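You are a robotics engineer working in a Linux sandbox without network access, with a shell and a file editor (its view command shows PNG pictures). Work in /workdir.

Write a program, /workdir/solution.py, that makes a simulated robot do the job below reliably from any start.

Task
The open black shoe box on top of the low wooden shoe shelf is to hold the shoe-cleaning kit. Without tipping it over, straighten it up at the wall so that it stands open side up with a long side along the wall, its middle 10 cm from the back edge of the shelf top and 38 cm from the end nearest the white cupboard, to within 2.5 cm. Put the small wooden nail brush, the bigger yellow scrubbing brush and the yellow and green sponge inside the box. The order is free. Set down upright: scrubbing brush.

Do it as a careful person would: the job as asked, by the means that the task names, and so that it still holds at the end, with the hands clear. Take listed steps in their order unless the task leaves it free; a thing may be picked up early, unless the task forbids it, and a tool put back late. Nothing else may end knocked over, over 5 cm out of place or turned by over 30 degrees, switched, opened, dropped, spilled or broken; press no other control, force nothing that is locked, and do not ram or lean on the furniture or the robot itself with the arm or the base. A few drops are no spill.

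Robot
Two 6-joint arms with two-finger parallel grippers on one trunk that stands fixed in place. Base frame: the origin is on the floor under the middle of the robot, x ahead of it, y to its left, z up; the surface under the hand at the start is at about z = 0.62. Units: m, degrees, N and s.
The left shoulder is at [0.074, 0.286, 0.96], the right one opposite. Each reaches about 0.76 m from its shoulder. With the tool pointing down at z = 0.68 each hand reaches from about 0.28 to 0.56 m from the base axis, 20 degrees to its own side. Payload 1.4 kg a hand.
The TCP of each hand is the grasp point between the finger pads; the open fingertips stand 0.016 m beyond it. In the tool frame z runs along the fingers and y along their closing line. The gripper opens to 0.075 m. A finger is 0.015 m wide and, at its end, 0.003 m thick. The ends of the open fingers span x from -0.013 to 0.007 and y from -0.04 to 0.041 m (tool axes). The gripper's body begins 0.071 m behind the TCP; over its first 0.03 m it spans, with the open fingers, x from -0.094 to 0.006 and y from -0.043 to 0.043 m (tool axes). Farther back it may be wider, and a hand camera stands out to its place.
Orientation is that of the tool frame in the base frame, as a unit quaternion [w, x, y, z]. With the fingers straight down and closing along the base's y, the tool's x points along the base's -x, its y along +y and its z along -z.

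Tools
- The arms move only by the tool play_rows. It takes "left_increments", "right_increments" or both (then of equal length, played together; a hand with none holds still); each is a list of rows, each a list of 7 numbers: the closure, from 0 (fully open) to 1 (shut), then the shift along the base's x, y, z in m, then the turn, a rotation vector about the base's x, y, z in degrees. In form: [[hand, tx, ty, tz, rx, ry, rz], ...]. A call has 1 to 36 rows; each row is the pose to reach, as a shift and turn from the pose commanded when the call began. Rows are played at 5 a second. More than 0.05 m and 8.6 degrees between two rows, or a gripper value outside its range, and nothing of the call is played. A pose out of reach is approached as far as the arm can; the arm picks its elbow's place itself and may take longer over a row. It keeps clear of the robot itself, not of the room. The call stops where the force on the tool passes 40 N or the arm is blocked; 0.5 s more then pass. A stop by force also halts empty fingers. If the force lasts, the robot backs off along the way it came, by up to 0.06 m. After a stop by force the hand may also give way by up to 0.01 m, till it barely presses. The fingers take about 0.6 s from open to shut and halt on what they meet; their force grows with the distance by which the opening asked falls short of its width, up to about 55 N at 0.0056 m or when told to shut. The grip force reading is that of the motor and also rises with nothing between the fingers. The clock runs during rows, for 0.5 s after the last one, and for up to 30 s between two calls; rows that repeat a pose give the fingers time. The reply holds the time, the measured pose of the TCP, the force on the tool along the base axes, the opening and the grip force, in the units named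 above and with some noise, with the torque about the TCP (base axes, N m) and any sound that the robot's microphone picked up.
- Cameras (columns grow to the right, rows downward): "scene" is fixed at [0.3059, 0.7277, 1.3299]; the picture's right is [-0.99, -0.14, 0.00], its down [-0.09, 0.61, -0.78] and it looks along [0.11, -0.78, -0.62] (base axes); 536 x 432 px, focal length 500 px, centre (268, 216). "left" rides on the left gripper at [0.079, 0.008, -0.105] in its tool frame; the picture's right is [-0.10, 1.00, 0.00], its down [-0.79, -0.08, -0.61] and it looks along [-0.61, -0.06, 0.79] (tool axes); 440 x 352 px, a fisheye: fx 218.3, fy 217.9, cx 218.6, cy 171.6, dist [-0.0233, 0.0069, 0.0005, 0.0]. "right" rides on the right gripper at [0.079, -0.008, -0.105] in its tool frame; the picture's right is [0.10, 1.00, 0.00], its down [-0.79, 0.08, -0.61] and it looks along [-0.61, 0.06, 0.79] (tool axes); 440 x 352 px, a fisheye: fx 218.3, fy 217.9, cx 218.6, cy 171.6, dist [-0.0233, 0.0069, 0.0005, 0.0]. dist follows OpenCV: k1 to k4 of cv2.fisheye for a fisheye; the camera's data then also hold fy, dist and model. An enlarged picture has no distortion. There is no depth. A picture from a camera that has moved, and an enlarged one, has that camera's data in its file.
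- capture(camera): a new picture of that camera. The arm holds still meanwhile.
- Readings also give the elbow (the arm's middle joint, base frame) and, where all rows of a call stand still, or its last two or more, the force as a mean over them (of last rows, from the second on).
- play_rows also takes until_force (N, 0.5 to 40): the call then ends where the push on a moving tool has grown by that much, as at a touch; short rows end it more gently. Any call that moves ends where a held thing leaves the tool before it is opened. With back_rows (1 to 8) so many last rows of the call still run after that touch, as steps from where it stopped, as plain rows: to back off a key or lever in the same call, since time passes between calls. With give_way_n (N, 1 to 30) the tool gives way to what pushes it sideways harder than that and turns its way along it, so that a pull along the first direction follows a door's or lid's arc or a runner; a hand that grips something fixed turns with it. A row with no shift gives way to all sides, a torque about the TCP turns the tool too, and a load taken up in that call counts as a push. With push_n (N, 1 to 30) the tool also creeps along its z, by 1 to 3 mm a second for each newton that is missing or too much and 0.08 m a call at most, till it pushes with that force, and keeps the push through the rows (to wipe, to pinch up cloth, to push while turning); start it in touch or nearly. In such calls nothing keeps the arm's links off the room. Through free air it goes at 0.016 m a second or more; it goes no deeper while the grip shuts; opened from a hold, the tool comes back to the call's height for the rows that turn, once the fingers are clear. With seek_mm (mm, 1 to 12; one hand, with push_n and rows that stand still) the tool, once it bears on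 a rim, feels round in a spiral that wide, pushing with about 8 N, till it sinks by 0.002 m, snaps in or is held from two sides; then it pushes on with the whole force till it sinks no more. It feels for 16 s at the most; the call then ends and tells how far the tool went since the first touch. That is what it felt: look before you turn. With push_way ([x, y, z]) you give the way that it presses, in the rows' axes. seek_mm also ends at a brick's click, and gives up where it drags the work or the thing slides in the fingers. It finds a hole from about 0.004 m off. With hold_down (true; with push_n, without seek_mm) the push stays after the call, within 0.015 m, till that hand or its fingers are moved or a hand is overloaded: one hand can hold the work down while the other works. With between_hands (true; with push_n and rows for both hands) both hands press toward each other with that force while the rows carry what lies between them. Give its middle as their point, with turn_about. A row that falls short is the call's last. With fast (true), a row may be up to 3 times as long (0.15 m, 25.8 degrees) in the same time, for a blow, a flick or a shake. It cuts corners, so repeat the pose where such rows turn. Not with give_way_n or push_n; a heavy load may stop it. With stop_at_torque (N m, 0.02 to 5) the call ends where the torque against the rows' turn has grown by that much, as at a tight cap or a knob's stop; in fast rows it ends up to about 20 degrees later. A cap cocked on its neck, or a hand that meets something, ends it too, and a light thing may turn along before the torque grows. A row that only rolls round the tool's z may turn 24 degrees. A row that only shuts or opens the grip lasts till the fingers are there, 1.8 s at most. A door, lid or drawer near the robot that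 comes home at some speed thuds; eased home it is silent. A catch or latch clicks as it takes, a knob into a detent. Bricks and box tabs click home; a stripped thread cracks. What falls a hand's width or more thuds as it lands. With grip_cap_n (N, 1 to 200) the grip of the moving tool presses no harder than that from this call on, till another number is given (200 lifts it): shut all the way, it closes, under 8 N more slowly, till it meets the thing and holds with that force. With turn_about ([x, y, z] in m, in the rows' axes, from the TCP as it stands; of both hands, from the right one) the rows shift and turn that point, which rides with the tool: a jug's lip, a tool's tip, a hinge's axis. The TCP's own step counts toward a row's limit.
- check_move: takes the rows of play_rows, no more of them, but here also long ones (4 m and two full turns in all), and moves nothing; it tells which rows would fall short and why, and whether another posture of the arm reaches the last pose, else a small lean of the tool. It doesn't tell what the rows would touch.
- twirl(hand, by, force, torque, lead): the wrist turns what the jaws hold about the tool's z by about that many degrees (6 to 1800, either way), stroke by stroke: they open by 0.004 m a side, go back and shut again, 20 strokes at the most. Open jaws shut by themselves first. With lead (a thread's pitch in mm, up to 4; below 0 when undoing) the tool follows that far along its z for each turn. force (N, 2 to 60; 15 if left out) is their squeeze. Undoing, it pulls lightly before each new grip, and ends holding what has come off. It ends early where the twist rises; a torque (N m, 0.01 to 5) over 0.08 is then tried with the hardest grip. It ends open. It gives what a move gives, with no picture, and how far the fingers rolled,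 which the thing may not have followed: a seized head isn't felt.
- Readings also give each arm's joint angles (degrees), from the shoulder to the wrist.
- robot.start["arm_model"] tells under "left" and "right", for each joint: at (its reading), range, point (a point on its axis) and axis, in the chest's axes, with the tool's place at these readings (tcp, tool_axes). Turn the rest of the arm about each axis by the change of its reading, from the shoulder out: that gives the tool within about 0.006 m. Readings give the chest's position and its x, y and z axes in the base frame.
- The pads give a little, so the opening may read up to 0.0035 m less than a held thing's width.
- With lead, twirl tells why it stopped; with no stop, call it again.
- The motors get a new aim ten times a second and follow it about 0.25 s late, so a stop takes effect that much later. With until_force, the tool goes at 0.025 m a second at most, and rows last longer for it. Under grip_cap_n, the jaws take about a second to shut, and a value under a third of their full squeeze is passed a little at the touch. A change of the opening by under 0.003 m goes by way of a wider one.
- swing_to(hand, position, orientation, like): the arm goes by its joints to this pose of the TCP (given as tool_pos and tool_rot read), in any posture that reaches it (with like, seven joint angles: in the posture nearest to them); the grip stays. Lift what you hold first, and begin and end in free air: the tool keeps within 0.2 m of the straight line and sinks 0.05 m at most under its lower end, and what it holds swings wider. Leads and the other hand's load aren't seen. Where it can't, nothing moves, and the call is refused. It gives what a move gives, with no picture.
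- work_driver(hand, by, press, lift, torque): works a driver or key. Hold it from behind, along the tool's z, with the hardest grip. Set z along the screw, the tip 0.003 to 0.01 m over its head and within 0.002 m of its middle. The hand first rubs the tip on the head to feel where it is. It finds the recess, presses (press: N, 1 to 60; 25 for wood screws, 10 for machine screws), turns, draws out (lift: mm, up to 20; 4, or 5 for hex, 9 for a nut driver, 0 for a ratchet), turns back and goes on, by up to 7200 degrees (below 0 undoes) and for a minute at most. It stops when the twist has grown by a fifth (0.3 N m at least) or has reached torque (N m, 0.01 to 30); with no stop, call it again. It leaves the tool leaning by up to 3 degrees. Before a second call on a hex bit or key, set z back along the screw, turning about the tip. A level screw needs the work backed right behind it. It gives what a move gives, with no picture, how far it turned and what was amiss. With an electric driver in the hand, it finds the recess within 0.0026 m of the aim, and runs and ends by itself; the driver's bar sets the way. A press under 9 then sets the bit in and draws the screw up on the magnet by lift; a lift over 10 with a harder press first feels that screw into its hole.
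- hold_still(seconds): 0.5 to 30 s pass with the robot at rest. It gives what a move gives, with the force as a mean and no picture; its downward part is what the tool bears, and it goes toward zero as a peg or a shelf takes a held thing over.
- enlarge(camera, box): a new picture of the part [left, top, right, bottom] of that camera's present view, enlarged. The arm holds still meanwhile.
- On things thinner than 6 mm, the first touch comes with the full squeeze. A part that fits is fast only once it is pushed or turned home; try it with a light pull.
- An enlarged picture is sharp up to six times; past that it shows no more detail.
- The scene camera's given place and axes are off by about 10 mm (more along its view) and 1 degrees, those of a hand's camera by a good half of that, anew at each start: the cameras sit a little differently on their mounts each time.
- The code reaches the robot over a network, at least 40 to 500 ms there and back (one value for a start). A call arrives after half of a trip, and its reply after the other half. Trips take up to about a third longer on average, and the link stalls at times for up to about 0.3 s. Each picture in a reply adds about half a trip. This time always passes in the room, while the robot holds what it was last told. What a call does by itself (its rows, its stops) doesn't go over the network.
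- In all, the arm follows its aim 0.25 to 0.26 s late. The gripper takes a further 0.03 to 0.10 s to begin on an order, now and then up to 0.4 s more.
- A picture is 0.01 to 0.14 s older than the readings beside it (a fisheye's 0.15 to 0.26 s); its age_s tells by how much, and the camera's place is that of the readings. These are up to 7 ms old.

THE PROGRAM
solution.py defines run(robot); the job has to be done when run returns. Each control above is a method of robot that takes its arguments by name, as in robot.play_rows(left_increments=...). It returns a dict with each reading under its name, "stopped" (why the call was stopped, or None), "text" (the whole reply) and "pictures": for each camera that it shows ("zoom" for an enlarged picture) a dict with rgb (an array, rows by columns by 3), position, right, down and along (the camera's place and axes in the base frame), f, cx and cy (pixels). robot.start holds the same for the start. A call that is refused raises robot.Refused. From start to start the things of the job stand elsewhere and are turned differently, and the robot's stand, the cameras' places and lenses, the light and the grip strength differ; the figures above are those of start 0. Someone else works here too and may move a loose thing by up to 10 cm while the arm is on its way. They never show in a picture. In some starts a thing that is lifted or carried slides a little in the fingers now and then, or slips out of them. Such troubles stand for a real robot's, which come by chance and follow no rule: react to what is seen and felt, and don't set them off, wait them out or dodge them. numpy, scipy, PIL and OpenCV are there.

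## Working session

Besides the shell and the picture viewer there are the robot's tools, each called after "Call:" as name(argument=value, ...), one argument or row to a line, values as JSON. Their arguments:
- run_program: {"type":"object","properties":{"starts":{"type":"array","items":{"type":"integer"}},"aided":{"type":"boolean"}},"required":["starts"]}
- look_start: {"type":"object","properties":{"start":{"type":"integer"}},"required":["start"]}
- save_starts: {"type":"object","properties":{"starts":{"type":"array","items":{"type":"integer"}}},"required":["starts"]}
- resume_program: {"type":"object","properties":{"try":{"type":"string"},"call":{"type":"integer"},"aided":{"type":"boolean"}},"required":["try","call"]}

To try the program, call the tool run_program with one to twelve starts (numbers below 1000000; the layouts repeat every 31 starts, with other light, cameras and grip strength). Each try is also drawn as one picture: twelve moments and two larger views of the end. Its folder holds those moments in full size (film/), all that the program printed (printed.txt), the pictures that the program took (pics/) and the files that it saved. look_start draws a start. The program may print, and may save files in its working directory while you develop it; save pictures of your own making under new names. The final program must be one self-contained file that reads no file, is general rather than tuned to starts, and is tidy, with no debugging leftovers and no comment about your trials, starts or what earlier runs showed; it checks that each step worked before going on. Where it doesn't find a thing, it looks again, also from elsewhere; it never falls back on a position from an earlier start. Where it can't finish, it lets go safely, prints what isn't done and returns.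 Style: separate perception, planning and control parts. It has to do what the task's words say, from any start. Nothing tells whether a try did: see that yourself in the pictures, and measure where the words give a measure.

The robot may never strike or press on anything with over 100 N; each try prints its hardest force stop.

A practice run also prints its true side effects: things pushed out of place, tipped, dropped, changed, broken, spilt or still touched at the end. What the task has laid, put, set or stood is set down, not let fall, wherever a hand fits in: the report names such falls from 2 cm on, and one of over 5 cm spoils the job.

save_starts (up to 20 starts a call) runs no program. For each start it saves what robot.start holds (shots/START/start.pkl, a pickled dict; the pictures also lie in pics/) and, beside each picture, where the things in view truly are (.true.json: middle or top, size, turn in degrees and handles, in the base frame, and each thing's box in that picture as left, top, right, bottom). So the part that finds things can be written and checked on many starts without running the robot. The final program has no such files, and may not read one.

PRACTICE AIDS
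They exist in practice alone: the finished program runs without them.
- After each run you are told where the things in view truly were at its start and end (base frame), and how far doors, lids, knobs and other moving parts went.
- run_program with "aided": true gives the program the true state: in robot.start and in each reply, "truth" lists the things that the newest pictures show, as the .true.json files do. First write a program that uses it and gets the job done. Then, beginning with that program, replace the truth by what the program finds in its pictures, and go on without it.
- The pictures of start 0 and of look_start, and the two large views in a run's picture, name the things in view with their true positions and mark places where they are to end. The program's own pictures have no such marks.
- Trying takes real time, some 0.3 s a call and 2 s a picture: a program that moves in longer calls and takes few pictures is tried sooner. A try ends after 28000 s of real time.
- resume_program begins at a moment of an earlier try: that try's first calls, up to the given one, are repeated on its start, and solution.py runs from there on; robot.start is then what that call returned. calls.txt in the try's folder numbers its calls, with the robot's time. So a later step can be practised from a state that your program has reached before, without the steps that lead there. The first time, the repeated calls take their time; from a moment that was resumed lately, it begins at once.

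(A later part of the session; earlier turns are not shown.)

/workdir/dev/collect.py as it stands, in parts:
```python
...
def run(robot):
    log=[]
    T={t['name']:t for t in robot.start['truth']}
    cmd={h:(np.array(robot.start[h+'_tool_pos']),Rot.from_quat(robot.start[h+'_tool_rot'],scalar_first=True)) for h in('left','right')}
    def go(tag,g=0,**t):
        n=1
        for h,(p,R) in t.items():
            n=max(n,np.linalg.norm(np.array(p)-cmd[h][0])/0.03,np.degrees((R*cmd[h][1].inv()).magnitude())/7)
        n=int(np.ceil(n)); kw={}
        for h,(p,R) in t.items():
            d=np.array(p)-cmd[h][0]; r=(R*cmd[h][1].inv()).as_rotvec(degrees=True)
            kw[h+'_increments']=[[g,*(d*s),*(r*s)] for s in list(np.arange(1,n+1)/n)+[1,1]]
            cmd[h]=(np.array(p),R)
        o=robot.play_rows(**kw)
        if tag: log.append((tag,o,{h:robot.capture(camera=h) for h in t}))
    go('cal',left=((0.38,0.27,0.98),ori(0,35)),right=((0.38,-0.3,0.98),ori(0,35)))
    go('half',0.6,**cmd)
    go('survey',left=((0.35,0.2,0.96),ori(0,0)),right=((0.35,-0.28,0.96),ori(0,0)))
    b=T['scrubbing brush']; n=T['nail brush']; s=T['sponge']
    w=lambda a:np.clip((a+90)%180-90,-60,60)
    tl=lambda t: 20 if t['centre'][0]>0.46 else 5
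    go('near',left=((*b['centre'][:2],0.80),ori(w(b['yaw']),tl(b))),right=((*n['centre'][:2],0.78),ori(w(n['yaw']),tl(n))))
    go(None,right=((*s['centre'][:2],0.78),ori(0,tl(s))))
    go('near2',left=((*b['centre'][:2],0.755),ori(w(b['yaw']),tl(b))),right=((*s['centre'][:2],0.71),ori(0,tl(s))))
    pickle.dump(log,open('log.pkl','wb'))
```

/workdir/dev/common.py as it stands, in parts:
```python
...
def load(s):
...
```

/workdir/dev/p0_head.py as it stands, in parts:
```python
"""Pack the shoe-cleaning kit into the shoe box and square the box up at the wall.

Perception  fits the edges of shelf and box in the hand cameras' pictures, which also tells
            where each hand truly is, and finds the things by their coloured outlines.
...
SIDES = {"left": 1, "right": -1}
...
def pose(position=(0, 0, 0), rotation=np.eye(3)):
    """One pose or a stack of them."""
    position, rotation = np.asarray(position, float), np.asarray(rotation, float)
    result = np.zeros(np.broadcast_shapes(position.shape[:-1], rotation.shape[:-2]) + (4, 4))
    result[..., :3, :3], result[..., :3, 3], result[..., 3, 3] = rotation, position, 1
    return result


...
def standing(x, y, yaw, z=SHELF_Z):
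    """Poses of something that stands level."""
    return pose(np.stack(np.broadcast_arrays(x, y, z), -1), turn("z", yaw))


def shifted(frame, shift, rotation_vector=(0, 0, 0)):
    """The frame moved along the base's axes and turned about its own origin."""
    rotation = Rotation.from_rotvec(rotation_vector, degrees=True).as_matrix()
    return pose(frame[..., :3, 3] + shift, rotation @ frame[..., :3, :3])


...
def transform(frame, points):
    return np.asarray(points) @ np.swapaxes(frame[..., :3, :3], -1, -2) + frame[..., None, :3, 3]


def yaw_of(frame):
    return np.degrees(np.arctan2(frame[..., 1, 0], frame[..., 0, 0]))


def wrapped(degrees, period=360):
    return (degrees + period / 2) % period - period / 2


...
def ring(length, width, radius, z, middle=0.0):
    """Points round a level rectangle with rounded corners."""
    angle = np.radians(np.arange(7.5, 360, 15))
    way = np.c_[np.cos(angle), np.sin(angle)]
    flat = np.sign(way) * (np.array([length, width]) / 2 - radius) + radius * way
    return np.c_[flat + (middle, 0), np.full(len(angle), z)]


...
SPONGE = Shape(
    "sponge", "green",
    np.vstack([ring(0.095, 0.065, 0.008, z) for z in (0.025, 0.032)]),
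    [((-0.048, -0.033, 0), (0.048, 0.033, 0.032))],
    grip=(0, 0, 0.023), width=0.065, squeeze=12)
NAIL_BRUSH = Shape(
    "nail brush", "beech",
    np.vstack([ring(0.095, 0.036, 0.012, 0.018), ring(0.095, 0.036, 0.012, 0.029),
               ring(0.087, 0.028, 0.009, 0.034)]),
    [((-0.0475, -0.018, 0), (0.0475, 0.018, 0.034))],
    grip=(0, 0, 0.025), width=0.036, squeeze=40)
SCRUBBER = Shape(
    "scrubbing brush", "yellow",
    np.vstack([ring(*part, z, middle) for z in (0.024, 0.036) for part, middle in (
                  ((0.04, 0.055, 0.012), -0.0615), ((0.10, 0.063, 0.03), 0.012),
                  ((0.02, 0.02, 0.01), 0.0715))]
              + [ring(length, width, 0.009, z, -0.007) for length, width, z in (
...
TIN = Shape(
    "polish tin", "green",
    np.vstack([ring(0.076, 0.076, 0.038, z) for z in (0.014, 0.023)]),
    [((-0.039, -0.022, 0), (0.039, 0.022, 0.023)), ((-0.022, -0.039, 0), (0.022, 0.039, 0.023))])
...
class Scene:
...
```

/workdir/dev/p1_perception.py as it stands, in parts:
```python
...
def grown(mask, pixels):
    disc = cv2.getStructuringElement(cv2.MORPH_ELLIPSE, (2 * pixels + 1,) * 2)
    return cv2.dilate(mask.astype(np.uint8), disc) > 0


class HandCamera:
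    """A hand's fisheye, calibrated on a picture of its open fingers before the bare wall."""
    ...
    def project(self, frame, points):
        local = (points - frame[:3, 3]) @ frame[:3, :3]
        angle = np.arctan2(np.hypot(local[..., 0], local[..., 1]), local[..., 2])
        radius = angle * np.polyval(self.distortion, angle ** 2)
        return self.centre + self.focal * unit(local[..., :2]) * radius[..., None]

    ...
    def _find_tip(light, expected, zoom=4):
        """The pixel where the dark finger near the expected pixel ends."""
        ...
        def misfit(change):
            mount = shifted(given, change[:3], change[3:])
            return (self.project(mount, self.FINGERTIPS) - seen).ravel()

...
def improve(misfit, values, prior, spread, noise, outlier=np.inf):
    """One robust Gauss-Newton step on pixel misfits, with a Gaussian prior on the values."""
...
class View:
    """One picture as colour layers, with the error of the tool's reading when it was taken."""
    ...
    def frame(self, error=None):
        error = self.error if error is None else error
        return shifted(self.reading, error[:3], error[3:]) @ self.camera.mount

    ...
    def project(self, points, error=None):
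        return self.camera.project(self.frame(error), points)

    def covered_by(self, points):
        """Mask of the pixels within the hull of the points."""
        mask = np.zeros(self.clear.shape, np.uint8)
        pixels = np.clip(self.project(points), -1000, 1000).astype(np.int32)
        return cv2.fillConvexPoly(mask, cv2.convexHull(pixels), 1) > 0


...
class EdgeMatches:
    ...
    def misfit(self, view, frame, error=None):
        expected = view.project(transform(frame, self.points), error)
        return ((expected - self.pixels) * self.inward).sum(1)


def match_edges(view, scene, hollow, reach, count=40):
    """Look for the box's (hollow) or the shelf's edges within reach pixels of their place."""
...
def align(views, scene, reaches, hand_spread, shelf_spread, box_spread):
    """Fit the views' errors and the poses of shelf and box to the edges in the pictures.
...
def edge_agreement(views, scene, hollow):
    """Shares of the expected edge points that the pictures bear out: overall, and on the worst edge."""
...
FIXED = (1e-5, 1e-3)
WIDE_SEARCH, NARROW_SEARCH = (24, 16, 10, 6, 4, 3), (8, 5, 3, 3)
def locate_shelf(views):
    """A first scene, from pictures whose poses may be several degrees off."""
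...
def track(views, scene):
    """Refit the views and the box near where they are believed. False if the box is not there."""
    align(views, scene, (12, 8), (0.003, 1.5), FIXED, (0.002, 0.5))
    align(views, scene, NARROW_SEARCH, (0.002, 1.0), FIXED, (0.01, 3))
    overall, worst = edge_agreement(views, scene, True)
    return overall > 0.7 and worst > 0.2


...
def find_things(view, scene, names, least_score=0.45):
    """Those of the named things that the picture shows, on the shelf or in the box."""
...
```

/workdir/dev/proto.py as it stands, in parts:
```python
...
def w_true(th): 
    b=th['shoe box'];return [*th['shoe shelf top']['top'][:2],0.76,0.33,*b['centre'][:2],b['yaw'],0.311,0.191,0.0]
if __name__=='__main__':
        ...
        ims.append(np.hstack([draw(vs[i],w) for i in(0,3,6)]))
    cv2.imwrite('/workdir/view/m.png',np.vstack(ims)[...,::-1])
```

```bash
cd /workdir/dev && cat > t_perc.py <<'E'
import sys,pickle,time,glob
exec(open('p0_head.py').read()+open('p1_perception.py').read())
np.set_printoptions(precision=1,suppress=True,linewidth=200)
def reading(o,h): return pose(o[h+'_tool_pos'],Rotation.from_quat(o[h+'_tool_rot'],scalar_first=True).as_matrix())
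exec(open('dbgdraw.py').read())
ims=[]
for s in map(int,sys.argv[1:]):
    L={t:(o,c) for t,o,c in pickle.load(open(f'../runs/004_start{s}/log.pkl','rb'))}
    def truth(tag):
        T={}
        for tg in ('survey',tag):
            for h in SIDES:
                for t in L[tg][1][h]['truth']:
                    if not(t['name']=='shoe box' and 'top' in t): T[t['name']]=t
        return T
    o,c=L['cal']; cams={h:HandCamera(c[h]['pictures'][h],reading(o,h)) for h in SIDES}
    msg=f'--- {s} '
    for h in SIDES:
        cam=cams[h]; o2,c2=L['half']; light=(cv2.GaussianBlur(c2[h]['pictures'][h]['rgb'].astype(np.float32),(0,0),0.7)/cam.white).mean(2)
        F=cam.FINGERTIPS.copy(); F[:,1]-=np.array([-1,1])*(o[h+'_grip_width']-o2[h+'_grip_width'])/2; P=cam.project(cam.mount,F)
        try: e=(np.array([cam._find_tip(light,p) for p in P])-P).ravel()
        except NotSeen: e='x'
        msg+=f'mount {1000*cam.mount[:3,3]} halftips {e} '
    print(msg)
    o,c=L['survey']; views={h:View(cams[h],c[h]['pictures'][h]['rgb'],reading(o,h),np.zeros(6)) for h in SIDES}
    t0=time.time(); sc=locate_shelf(list(views.values())); T=truth('survey'); off=sc.shelf[:3,3]-T['shoe shelf top']['top']
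    print(' shelf',1000*off[:2],f'{yaw_of(sc.shelf):.1f} t={time.time()-t0:.1f}',*[v.error*[1e3,1e3,1e3,1,1,1] for v in views.values()])
    fix=pose(T['shoe shelf top']['top'])@np.linalg.inv(sc.shelf)
    for tag in('survey','near','near2'):
        o,c=L[tag]; T=truth(tag); views={h:View(cams[h],c[h]['pictures'][h]['rgb'],reading(o,h),views[h].error) for h in SIDES}
        ok=track(list(views.values()),sc); msg=f'  {tag} {ok} {np.round(edge_agreement(list(views.values()),sc,True),2).tolist()} box {err_of(fix@sc.box,T["shoe box"])}'
        for h,names in(('left',[SCRUBBER.name]),('right',[SPONGE.name,NAIL_BRUSH.name])):
            th=find_things(views[h],sc,names)
            for n in names: msg+=f' | {n[:3]} '+(f'{th[n].score:.2f} {err_of(fix@th[n].frame,T[n])}' if n in th else 'MISSING')
            if h=='right' and tag=='survey': msg+=f' tin {th[TIN.name].score:.2f}' if TIN.name in th else ' no tin'
            ims.append(draw_view(views[h],sc,th.values(),c[h]['pictures'][h]['rgb']))
        print(msg)
ims=ims[:12]
cv2.imwrite('/workdir/view/m.png',np.vstack([np.hstack(ims[i:i+3]) for i in range(0,len(ims),3)])[...,::-1])
E
cat > dbgdraw.py <<'E'
def true_yaw(t):
    if 'corners' in t:
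        cs=np.array(t['corners'])[:,:2]; e=max((cs[1]-cs[0]+cs[2]-cs[3],cs[2]-cs[1]+cs[3]-cs[0]),key=np.linalg.norm); return np.degrees(np.arctan2(e[1],e[0]))
    return t['yaw']-(90 if t['name']=='shoe box' else 0)
def err_of(frame,t):
    return '(%.0f %.0f %.0fd)'%(*(1000*(frame[:2,3]-t['centre'][:2])),wrapped(yaw_of(frame)-true_yaw(t),360 if t['name'][:3]=='scr' else 180))
def draw_view(v,sc,things,rgb,S=1.5):
    im=rgb.copy(); im[~v.clear]=im[~v.clear]//2+np.array([0,0,50],np.uint8); im=cv2.resize(im,None,fx=S,fy=S,interpolation=cv2.INTER_CUBIC)
    px=lambda P:np.round((np.clip(P,-2000,2000)+0.5)*S-0.5).astype(np.int32)
    for hollow in(False,True):
        m=match_edges(v,sc,hollow,3); fr=sc.box if hollow else sc.shelf; good=m.found&(np.abs(m.misfit(v,fr))<2)
        for p,g in zip(px(v.project(transform(fr,m.points))),good): cv2.circle(im,tuple(map(int,p)),1,(0,255,255) if g else (255,0,0),-1)
    for t in things:
        cv2.polylines(im,[cv2.convexHull(px(v.project(transform(t.frame,t.shape.outline))))],True,(255,0,255),1,cv2.LINE_AA)
    return im[:int(250*S)]
E
python3 t_perc.py 6 9 0 1 2 5 7 10 12 13 14 19
```

```text
--- 6 mount [ 75.5   9.9 -92. ] halftips [-0.1 -0.1 -0.  -0.2] mount [ 73.1  -4.7 -98.7] halftips [ 0.  -0.1  0.5  0.1] 
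 shelf [ 3.1 -1.3] -0.0 t=2.1 [-0.3  4.5  0.9  0.9  0.6  1.5] [ 0.3 -4.5 -0.3 -0.2 -0.7 -0.5]
  survey True [0.94, 0.67] box (-0 0 -0d) | scr 0.80 (-2 3 2d) | spo 0.80 (1 -2 0d) | nai 1.00 (-1 0 0d) tin 1.00
  near True [0.92, 0.73] box (0 -1 0d) | scr 0.48 (-7 2 -3d) | spo 0.75 (2 -3 -0d) | nai 1.00 (0 -3 0d)
  near2 True [0.9, 0.62] box (-0 -0 -0d) | scr 0.50 (-6 2 -4d) | spo 0.47 (0 -2 -1d) | nai 0.55 (-0 -3 1d)
--- 9 mount [  76.5    8.3 -100.7] halftips [-0.3  0.2  0.2  0. ] mount [  78.1   -8.2 -102.7] halftips [ 0.2 -0.6  0.2 -0. ] 
 shelf [ 2.6 -2.4] -0.1 t=2.1 [-0.5  3.2 -0.3 -1.  -0.8 -3.7] [ 0.5 -3.2  0.5  0.9 -1.2 -0. ]
  survey True [0.89, 0.62] box (0 1 -0d) | scr 0.58 (-15 7 -180d) | spo 0.62 (2 -1 -0d) | nai 1.00 (0 1 -1d) tin 0.85
  near True [0.92, 0.8] box (-0 -1 -0d) | scr 0.50 (37 -11 -1d) | spo 0.58 (-2 -3 0d) | nai 1.00 (-0 -1 -0d)
  near2 False [0.77, 0.0] box (-1 1 -0d) | scr MISSING | spo 0.58 (-0 0 -0d) | nai MISSING
--- 0 mount [ 81.7   2.7 -99.3] halftips [-0.1  0.4  0.3  0.1] mount [  77.6  -10.1 -108.3] halftips [ 0.1 -0.2  0.2  0. ] 
 shelf [ 1.8 -0.8] 0.0 t=2.9 [ 0.2  4.3  1.6  1.9  0.3 -2.2] [-0.2 -4.3  0.2  0.6 -1.   0.9]
  survey True [0.95, 0.75] box (1 -0 -0d) | scr 0.97 (-4 2 1d) | spo 0.68 (0 -2 -1d) | nai 1.00 (-1 -2 -0d) tin 0.67
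  near True [0.9, 0.56] box (1 -1 -0d) | scr 0.65 (-7 3 -2d) | spo 0.55 (1 -3 1d) | nai 1.00 (-0 -3 0d)
  near2 True [0.74, 0.32] box (1 1 -0d) | scr 0.55 (-7 3 -3d) | spo 0.52 (-0 -1 0d) | nai 0.93 (-1 -1 1d)
--- 1 mount [  73.8    0.4 -103.8] halftips [0.  0.4 0.2 0. ] mount [  82.3  -10.9 -107.2] halftips [-0.1 -0.   0.1  0. ] 
 shelf [2.9 1. ] 0.1 t=2.2 [ 0.7  3.3  2.1  1.2 -0.6  0.1] [-0.7 -3.4  0.6 -1.   0.7 -2.6]
  survey True [0.97, 0.77] box (-1 3 -0d) | scr 0.75 (-18 0 179d) | spo 0.97 (-1 0 1d) | nai 1.00 (-2 2 -0d) tin 1.00
  near True [0.96, 0.83] box (-1 0 -0d) | scr 0.62 (-3 2 -2d) | spo 0.68 (-1 -3 0d) | nai 1.00 (-2 -1 -0d)
  near2 True [0.86, 0.62] box (-0 -0 -0d) | scr 0.53 (-3 2 -2d) | spo 0.50 (-1 -3 -0d) | nai 0.98 (-2 -3 1d)
--- 2 mount [ 78.9   5.3 -96.1] halftips [-0.4  0.1 -0.1 -0.1] mount [  86.4   -6.  -104.6] halftips [-0.1  0.2  0.1 -0.2] 
 shelf [2.4 0.1] -0.0 t=3.6 [-0.4  3.   0.8 -2.8  0.4 -1.2] [ 0.3 -3.   0.2 -0.7  0.7 -5. ]
  survey True [0.94, 0.78] box (1 0 -0d) | scr 0.55 (1 1 3d) | spo 1.00 (-1 -1 0d) | nai 1.00 (-0 -0 -1d) tin 1.00
  near True [1.0, 1.0] box (-0 -2 0d) | scr 0.47 (-25 1 175d) | spo 0.53 (0 -3 -0d) | nai 1.00 (-0 -3 0d)
  near2 True [0.97, 0.89] box (-3 -2 1d) | scr MISSING | spo 0.53 (-0 -2 0d) | nai 1.00 (-1 -2 1d)
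--- 5 mount [  81.    10.3 -105.1] halftips [-0.1  0.3  0.2  0.2] mount [  80.7   -0.9 -109. ] halftips [-0.   0.1  0.2 -0. ] 
 shelf [4.7 2.5] 0.0 t=2.0 [ 0.2  2.4  2.8 -0.6 -2.7  1.2] [-0.3 -2.5  0.   1.9  1.3 -0.8]
  survey True [0.94, 0.64] box (-1 -1 -0d) | scr 0.88 (-1 1 -2d) | spo 0.97 (-1 -2 0d) | nai 1.00 (-1 -2 1d) tin 0.70
  near True [0.95, 0.81] box (-1 -1 -0d) | scr 0.62 (-4 3 -2d) | spo 0.45 (-3 -4 -0d) | nai 1.00 (-2 -1 1d)
  near2 True [0.96, 0.8] box (-1 -2 -0d) | scr 0.57 (-3 -1 3d) | spo 0.50 (-1 -4 0d) | nai 0.67 (-154 -74 17d)
--- 7 mount [  77.2   15.2 -108.2] halftips [-0.2  0.2 -0.1  0. ] mount [  82.7   -5.  -112.1] halftips [-0.   0.1  0.1  0. ] 
 shelf [ 2.1 -2.6] 0.0 t=1.9 [ 0.3  5.   1.3 -1.5  1.4  0.1] [-0.3 -5.1  1.9 -1.1 -1.6 -4.1]
  survey True [0.96, 0.92] box (-0 2 -0d) | scr 0.67 (4 0 1d) | spo 0.93 (0 -2 -1d) | nai 1.00 (-1 0 -0d) tin 0.92
  near True [0.97, 0.82] box (-0 0 -0d) | scr 0.65 (-1 0 2d) | spo 0.57 (-0 -4 -0d) | nai 1.00 (-1 -2 0d)
  near2 True [0.92, 0.67] box (-2 1 -1d) | scr 0.58 (-1 1 2d) | spo 0.52 (-0 0 0d) | nai 1.00 (-1 -1 1d)
--- 10 mount [  85.3   11.7 -105.8] halftips [-0.2 -0.1  0.2  0.1] mount [  78.1   -9.1 -106.3] halftips [-0.  -0.3  0.1 -0.2] 
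 shelf [5.2 2. ] -0.1 t=2.8 [-0.9  0.4  0.9 -2.6 -3.9  1.2] [ 0.9 -0.4  0.2 -1.   0.4 -2.2]
  survey True [0.96, 0.78] box (-1 -1 0d) | scr 0.67 (-5 2 2d) | spo 0.97 (-0 -0 -0d) | nai 1.00 (-1 0 -0d) tin 0.98
  near True [0.93, 0.75] box (0 -0 0d) | scr 0.53 (-6 2 4d) | spo 0.72 (-1 -2 -2d) | nai 1.00 (0 -1 -0d)
  near2 True [0.89, 0.8] box (-0 -1 0d) | scr 0.50 (-8 2 3d) | spo 0.47 (-1 -1 0d) | nai 1.00 (-1 -2 1d)
--- 12 mount [ 74.1   7.9 -98.6] halftips [-0.3 -0.   0.3 -0.3] mount [  78.2   -6.8 -104.4] halftips [ 0.1 -0.4  0.2 -0.1] 
 shelf [2.8 0.4] 0.1 t=2.9 [1.1 2.3 1.8 1.7 1.7 4.6] [-1.1 -2.3  1.2  1.7  0.9  1.2]
  survey True [0.88, 0.44] box (-1 1 -0d) | scr 0.82 (0 -2 -1d) | spo 0.73 (1 -2 -0d) | nai 1.00 (-1 1 0d) tin 0.97
  near True [0.82, 0.5] box (-0 -1 -0d) | scr 0.65 (-2 -1 2d) | spo 0.52 (0 -3 -0d) | nai 1.00 (-1 -1 0d)
  near2 False [0.7, 0.13] box (2 -2 -0d) | scr 0.57 (-1 2 -3d) | spo 0.52 (-1 -2 0d) | nai 0.62 (-2 -3 2d)
--- 13 mount [  87.8    4.8 -109.7] halftips [ 0.1  0.   0.1 -0.1] mount [  77.1   -6.6 -101.8] halftips [-0.3  0.1  0.1  0.2] 
 shelf [ 4.7 -1.5] 0.1 t=2.1 [ 0.5  4.   2.3  0.8  3.3 -0.1] [-0.5 -4.2  1.8  0.9 -2.6  1. ]
  survey True [0.88, 0.47] box (-1 3 0d) | scr 0.80 (-5 -0 2d) | spo 0.72 (-1 -0 -3d) | nai 1.00 (-2 1 -0d) tin 0.78
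  near True [0.89, 0.5] box (1 -1 0d) | scr 0.63 (-4 2 3d) | spo MISSING | nai 0.98 (0 -3 -0d)
  near2 False [0.77, 0.0] box (2 -1 0d) | scr 0.65 (-3 2 2d) | spo 0.53 (2 -0 1d) | nai 0.93 (-2 1 0d)
--- 14 mount [  82.8    6.5 -103.3] halftips [-0.1  0.5  0.2 -0. ] mount [  80.8   -9.  -105.3] halftips [-0.  -0.2 -0.  -0.2] 
 shelf [ 4.2 -1.8] -0.0 t=2.1 [-0.   2.4  2.3  0.6  1.   1.4] [ 0.  -2.5  1.6 -0.2 -0.6 -2. ]
  survey True [0.96, 0.78] box (0 -1 -0d) | scr 0.78 (-2 1 -4d) | spo 0.52 (2 -0 0d) | nai 1.00 (-1 1 1d) tin 0.68
  near True [0.91, 0.47] box (-1 -1 -0d) | scr 0.50 (-8 3 -3d) | spo 0.53 (-1 -4 -0d) | nai 1.00 (-1 -1 0d)
  near2 True [0.93, 0.6] box (-1 -1 -0d) | scr 0.45 (42 0 -0d) | spo 0.53 (-1 -2 -0d) | nai 0.92 (-3 -3 0d)
--- 19 mount [ 82.    6.6 -98.8] halftips [-0.6  0.2  0.2 -0.3] mount [  84.7   -9.7 -105.1] halftips [-0.3  0.   0.   0.1] 
 shelf [1.6 1.2] 0.0 t=2.1 [ 0.1  2.9  3.1  0.6 -1.7 -1.5] [-0.1 -2.9  2.6  1.  -0.9  1.5]
  survey True [0.92, 0.56] box (2 -2 0d) | scr 0.78 (-4 -1 -1d) | spo 0.97 (1 -5 -1d) | nai 1.00 (-1 -3 -0d) tin 0.83
  near True [0.9, 0.5] box (2 -2 0d) | scr 0.52 (-6 -1 -2d) | spo 0.60 (3 -5 3d) | nai 0.98 (-0 -4 0d)
  near2 False [0.75, 0.09] box (2 -2 0d) | scr 0.53 (-6 -2 -2d) | spo 0.53 (-0 -0 0d) | nai 1.00 (-3 -0 -1d)
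```

View /workdir/view/m.png

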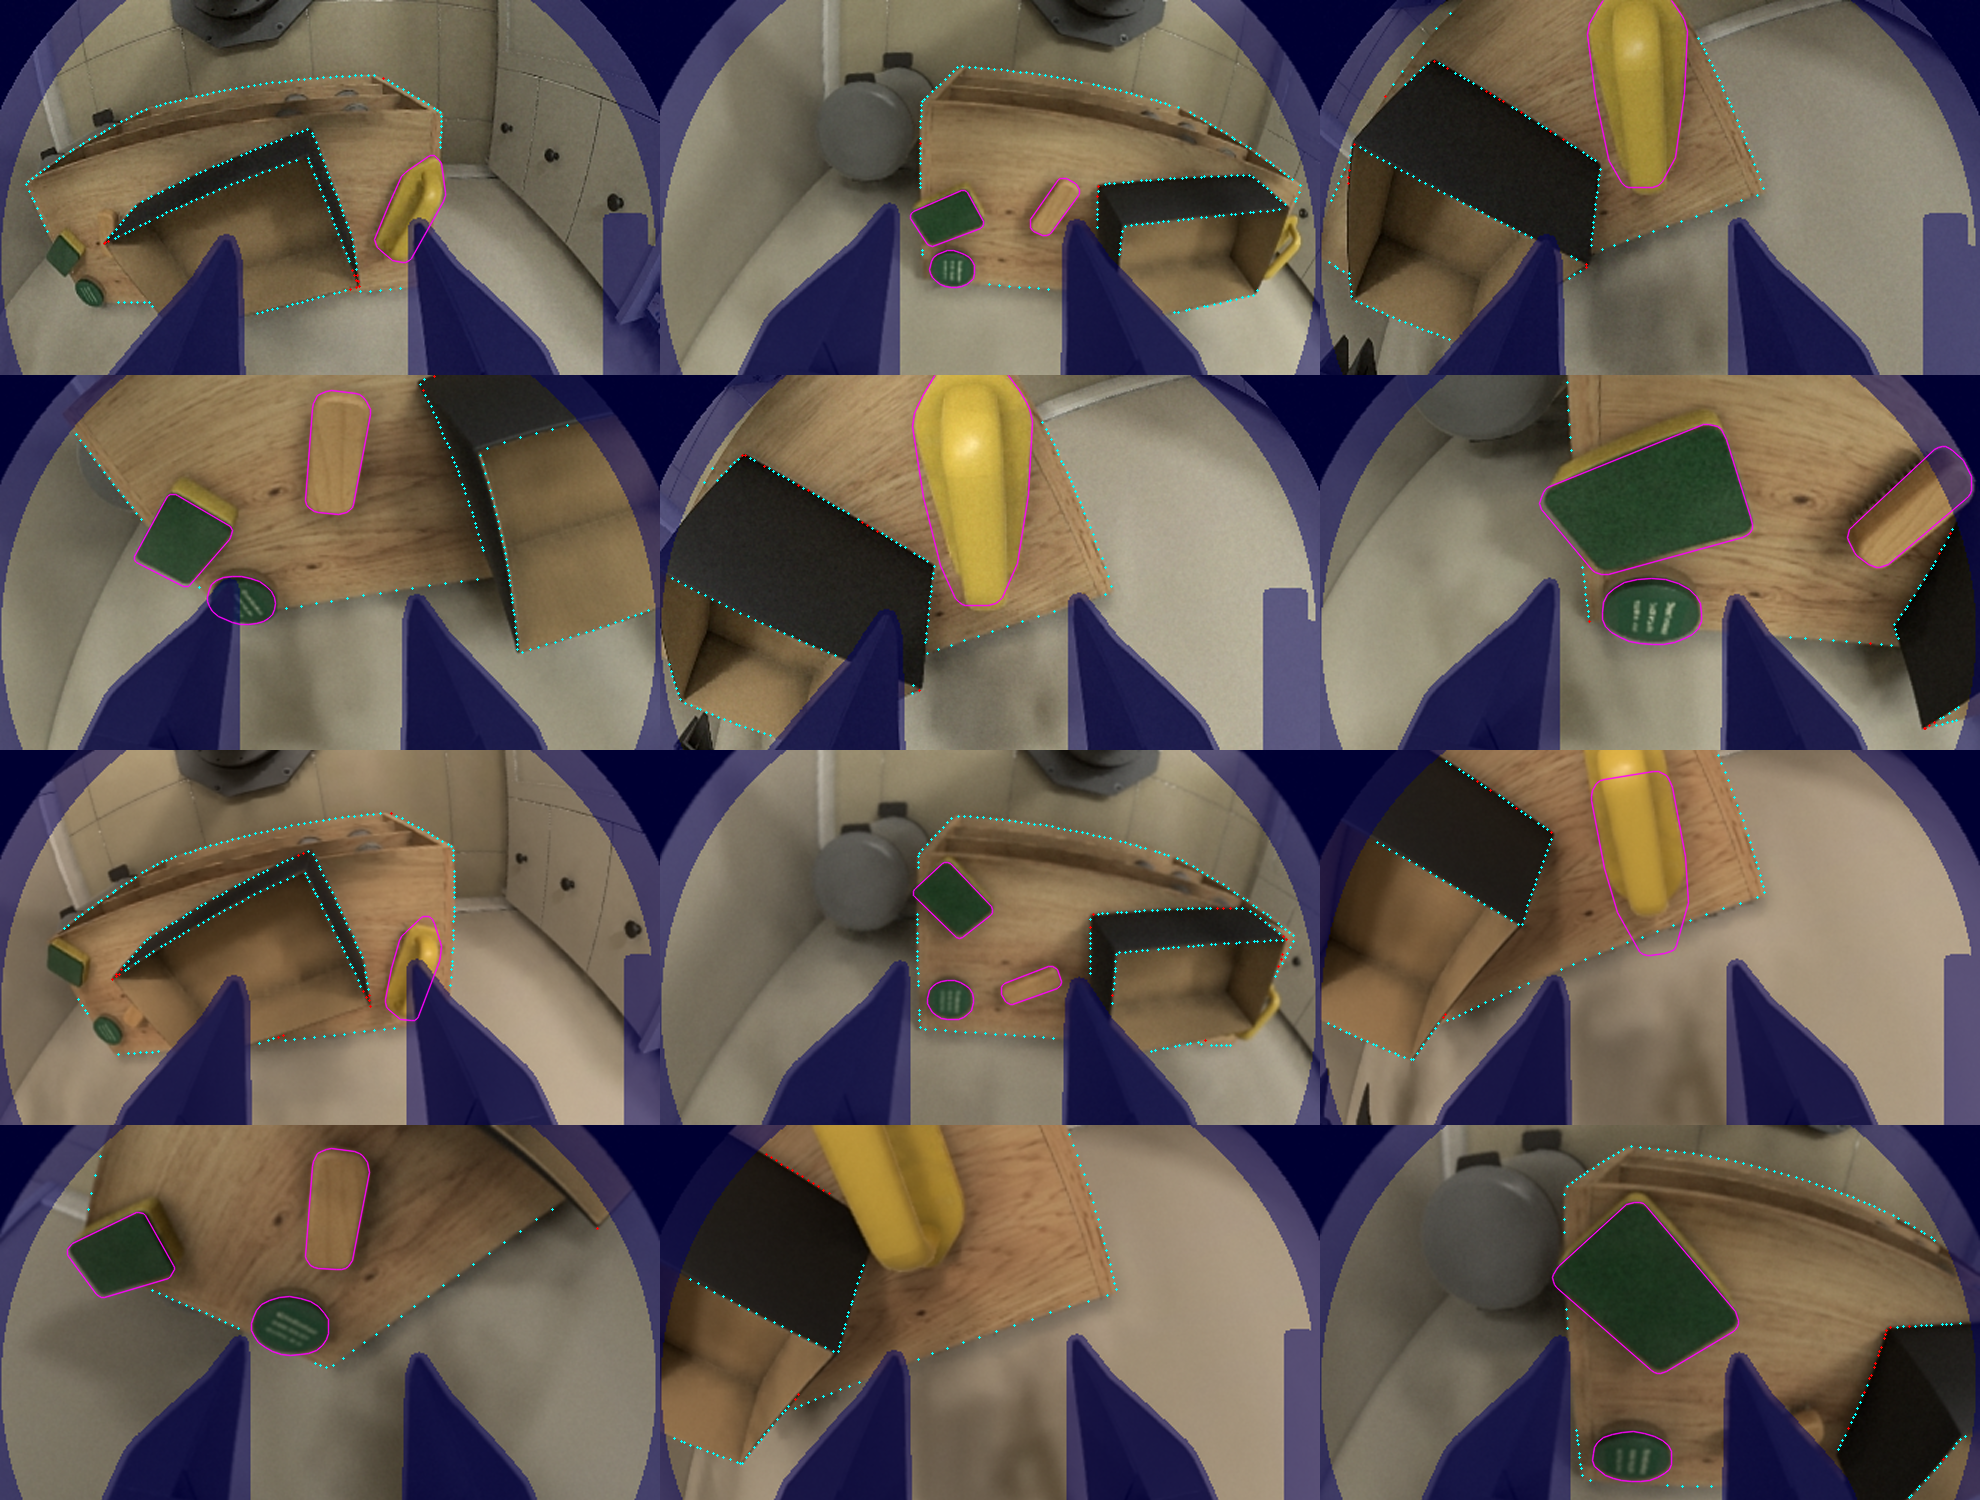

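```bash
cd /workdir/dev && cat > t_dims.py <<'E'
import sys,pickle,time,glob
exec(open('p0_head.py').read()+open('p1_perception.py').read()+open('dbgdraw.py').read())
np.set_printoptions(precision=1,suppress=True,linewidth=200)
def reading(o,h): return pose(o[h+'_tool_pos'],Rotation.from_quat(o[h+'_tool_rot'],scalar_first=True).as_matrix())
res=[];allv=[]
for s in (6,9,0,1,2,5,7,10,12,13,14,19):
    L={t:(o,c) for t,o,c in pickle.load(open(f'../runs/004_start{s}/log.pkl','rb'))}
    def truth(tag):
        T={}
        for tg in ('survey',tag):
            for h in SIDES:
                for t in L[tg][1][h]['truth']:
                    if not(t['name']=='shoe box' and 'top' in t): T[t['name']]=t
        return T
    T=truth('survey'); sc=Scene(pose(T['shoe shelf top']['top']),standing(*T['shoe box']['centre'][:2],15))
    for h in SIDES:
        o,c=L['cal']; cam=HandCamera(c[h]['pictures'][h],reading(o,h)); vs=[]
        for tag in('survey','near','near2'):
            o,c=L[tag]; v=View(cam,c[h]['pictures'][h]['rgb'],reading(o,h),vs[-1].error if vs else np.zeros(6)); align([v],sc,WIDE_SEARCH,(0.004,3),FIXED,FIXED); vs.append(v); v.T=truth(tag); v.h=h; v.tag=tag
        ms=[[match_edges(v,sc,k,3) for k in(0,1)] for v in vs]; f0,c0=cam.focal.copy(),cam.centre.copy()
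        def misfit(x):
            cam.focal=f0*(1+x[0]); cam.centre=c0+x[1:3]; r=[]
            for v,e,(a,b) in zip(vs,x[10:].reshape(-1,6),ms):
                pa=a.points*(1+x[3:6]/[0.32,0.75,0.56]); pb=b.points*(1+x[6:9]/[0.191,0.311,0.116]); pb[:,2]+=x[9]*(1-b.points[:,2]/0.116)
                r+=[replace(a,points=pa).misfit(v,sc.shelf,e)[a.found],replace(b,points=pb).misfit(v,sc.box,e)[b.found]]
            return np.concatenate(r)
        x=np.concatenate([np.zeros(10)]+[v.error for v in vs]); r0=np.median(np.abs(misfit(x)))
        for _ in range(2): x=improve(misfit,x,0*x,[0.02,3,3]+[0.005]*7+([0.004]*3+[4]*3)*3,1,1)
        res.append(np.r_[x[0]*100,x[1:3],x[3:10]*1000,x[10:].reshape(-1,6)[:,:3].mean(0)*1000*[1,SIDES[h],1],r0*10,np.median(np.abs(misfit(x)))*10]); 
        cam.focal,cam.centre=f0,c0
        allv+=[(s,h,v.tag,v.error) for v in vs]
res=np.array(res); print('f% cx cy | shelf d l h | box w l h foot| tcp | res'); print(res.mean(0)); print(res.std(0))
for tag in('survey','near','near2'):
    e=np.array([a[3]*[1000,1000*SIDES[a[1]],1000,1,1,1] for a in allv if a[2]==tag]); print(tag,e.mean(0),e.std(0))
e=np.array([a[3] for a in allv]).reshape(-1,3,6)*[1e3,1e3,1e3,1,1,1]; print('change',(e[:,1]-e[:,0]).std(0),np.abs(e[:,1]-e[:,0]).max(0),(e[::2,2]-e[::2,1]).std(0))
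E
python3 t_dims.py
```

```text
f% cx cy | shelf d l h | box w l h foot| tcp | res
[-0.2  0.1  0.2 -1.3 -0.7  0.8 -2.4 -1.6  0.1  0.3 -0.5  0.9  0.5  2.5  2. ]
[0.3 1.  0.7 1.2 1.6 1.  0.9 1.  1.  1.2 0.7 0.8 0.6 0.6 0.4]
survey [-2.7  3.5  0.9  0.1 -0.2 -0.5] [1.1 1.6 1.1 1.3 1.6 2.1]
near [-1.5  2.6  1.4 -0.2  0.1 -0.6] [0.9 2.5 1.3 1.2 1.8 2.2]
near2 [-0.9  0.5  1.  -0.   0.1 -0.5] [1.1 1.3 1.5 1.2 1.7 2.2]
change [1.3 2.1 1.8 0.9 0.6 0.4] [4.  6.7 4.6 2.9 1.8 1.2] [0.4 0.2 0.4 0.1 0.1 0.1]
```

```bash
cd /workdir/dev && cat > t_dims2.py <<'E'
import sys,pickle,time,glob
exec(open('p0_head.py').read()+open('p1_perception.py').read()+open('dbgdraw.py').read())
np.set_printoptions(precision=1,suppress=True,linewidth=200)
def reading(o,h): return pose(o[h+'_tool_pos'],Rotation.from_quat(o[h+'_tool_rot'],scalar_first=True).as_matrix())
res=[];data={'scr':[],'spo':[],'nai':[]};ee=[]
for s in (6,9,0,1,2,5,7,10,12,13,14,19):
    L={t:(o,c) for t,o,c in pickle.load(open(f'../runs/004_start{s}/log.pkl','rb'))}
    def truth(tag):
        T={}
        for tg in ('survey',tag):
            for h in SIDES:
                for t in L[tg][1][h]['truth']:
                    if not(t['name']=='shoe box' and 'top' in t): T[t['name']]=t
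        return T
    T=truth('survey'); sc=Scene(pose(T['shoe shelf top']['top']),standing(*T['shoe box']['centre'][:2],15))
    for h in SIDES:
        o,c=L['cal']; cam=HandCamera(c[h]['pictures'][h],reading(o,h)); vs=[]
        for tag in('survey','near','near2'):
            o,c=L[tag]; v=View(cam,c[h]['pictures'][h]['rgb'],reading(o,h),vs[-1].error if vs else np.zeros(6)); align([v],sc,WIDE_SEARCH,(0.004,3),FIXED,FIXED); vs.append(v); v.T=truth(tag); v.h=h; v.tag=tag
        ms=[[match_edges(v,sc,k,3) for k in(0,1)] for v in vs]
        def misfit(x):
            r=[]
            for v,e,(a,b) in zip(vs,x[8:].reshape(-1,6),ms):
                pa=a.points*(1+x[1:4]/[0.32,0.75,0.56]); g=np.where(b.edge<4,x[4],x[5])[:,None]; pb=b.points*(1+g*[2/0.191,2/0.311,0]); pb[:,2]+=np.where(b.edge<4,x[6],x[7])
                r+=[replace(a,points=pa).misfit(v,sc.shelf,e)[a.found]+x[0],replace(b,points=pb).misfit(v,sc.box,e)[b.found]+x[0]]
            return np.concatenate(r)
        x=np.concatenate([np.zeros(8)]+[v.error for v in vs]); r0=np.median(np.abs(misfit(x)))
        for _ in range(2): x=improve(misfit,x,0*x,[1]+[0.005]*7+([0.002]*3+[4]*3)*3,0.7,1)
        res.append(np.r_[x[0]*10,x[1:8]*1000,r0*10,np.median(np.abs(misfit(x)))*10])
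        for v,e in zip(vs,x[8:].reshape(-1,6)):
            v.error=e; ee.append(e*[1e3,1e3*SIDES[h],1e3,1,1,1])
            for n,col in ((('scrubbing brush','yellow'),) if h=='left' else (('sponge','green'),)):
                t=v.T[n]; fr=standing(*t['centre'][:2],true_yaw(t)); m=(v.layers[col]>0.5)&grown(v.covered_by(transform(fr,(SCRUBBER if h=='left' else SPONGE).outline)),6)
                cs=cv2.findContours(m.astype(np.uint8),cv2.RETR_EXTERNAL,cv2.CHAIN_APPROX_NONE)[0]
                if not cs: continue
                q=max(cs,key=len)[:,0]; q=q[(~grown(~v.clear,2))[q[:,1],q[:,0]]&(q[:,1]>1)][::3]
                data[n[:3]].append((cam,v.frame(),fr,q.astype(float)))
res=np.array(res); print('bias*10 | shelf d l h | rim foot rimz footz | res'); print(res.mean(0)); print(res.std(0))
ee=np.array(ee).reshape(-1,3,6); print(ee.mean(0),ee.std(0),sep='\n')
from scipy.optimize import least_squares
from scipy.spatial import ConvexHull
def sd(P,q):
    E=ConvexHull(P).equations; return (q@E[:,:2].T+E[:,2]).max(1)
def fitshape(key,model,x0):
    D=data[key]; x=np.array(x0,float); adj=np.zeros((len(D),3))
    def r1(d,parts,a):
        cam,F,fr,q=d; fr=shifted(fr,(a[0],a[1],0),(0,0,a[2]*500)); return np.min([sd(cam.project(F,transform(fr,p)),q) for p in parts],0)+0.45
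    for it in range(3):
        x=least_squares(lambda x:np.concatenate([r1(d,model(x/1000),a) for d,a in zip(D,adj)]+[(x-x0)*0.5]),x,loss='soft_l1',diff_step=1e-3,max_nfev=15).x
        for i,d in enumerate(D): adj[i]=least_squares(lambda a:np.r_[r1(d,model(x/1000),a),a*3000],adj[i]+1e-5,loss='soft_l1',x_scale=0.001,max_nfev=10).x
    print(key,x,np.percentile(np.abs(np.concatenate([r1(d,model(x/1000),a) for d,a in zip(D,adj)])),[50,90,99]),adj.mean(0)*1000,adj.std(0)*1000)
fitshape('spo',lambda p:[np.vstack([ring(p[0],p[1],p[2],z) for z in p[3:5]])],[92,62,7,26,32])
def scr(p):
    z0,z1,rw,rr,xr,mw,xm,xt,tr,hw,h0,h1,hr,top,er=p
    plate=np.vstack([np.vstack([ring(0.04,rw,rr,z,-xr+0.02),ring(mw,mw,mw/2,z,xm),ring(2*tr,2*tr,tr,z,xt-tr)]) for z in(z0,z1)])
    handle=np.vstack([ring(h1+h0,hw,er,z1,(h1-h0)/2)]+[ring(h1+h0-2*hr*(1-np.cos(a)),hw*(0.6 if a>1.5 else 1),er*(0.6 if a>1.5 else 1),top-hr*(1-np.sin(a)),(h1-h0)/2) for a in np.radians([0,30,55,90])])
    return [plate,handle]
fitshape('scr',scr,[24,36,55,12,81,62,30,81,10,29,74,60,25,84,9])
E
python3 t_dims2.py
```

```text
bias*10 | shelf d l h | rim foot rimz footz | res
[-0.3 -2.2 -2.4  1.7 -1.9 -1.1 -0.3  0.7  2.5  1.9]
[2.3 1.2 1.4 1.6 0.6 0.6 0.6 1.2 0.6 0.5]
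[[-0.7  1.5 -0.1  0.  -0.1 -0.5]
 [-0.3  0.1  0.8 -0.2  0.3 -0.6]
 [ 0.  -1.5  1.2 -0.1  0.3 -0.5]]
[[0.9 1.6 1.  1.3 1.6 2.1]
 [1.1 1.9 1.  1.2 1.8 2.1]
 [1.1 1.  1.2 1.1 1.7 2.1]]
spo [92.9 63.1  8.7 26.3 30.6] [0.4 0.9 1.3] [ 0.1  0.4 -0. ] [0.3 0.5 0.1]
scr [24.2 31.5 48.  10.1 80.  62.9 38.4 80.5 14.4 25.5 75.  56.1 28.  83.4 11.5] [0.4 0.9 1.6] [-0.2 -0.3 -0. ] [0.5 0.5 0.3]
```

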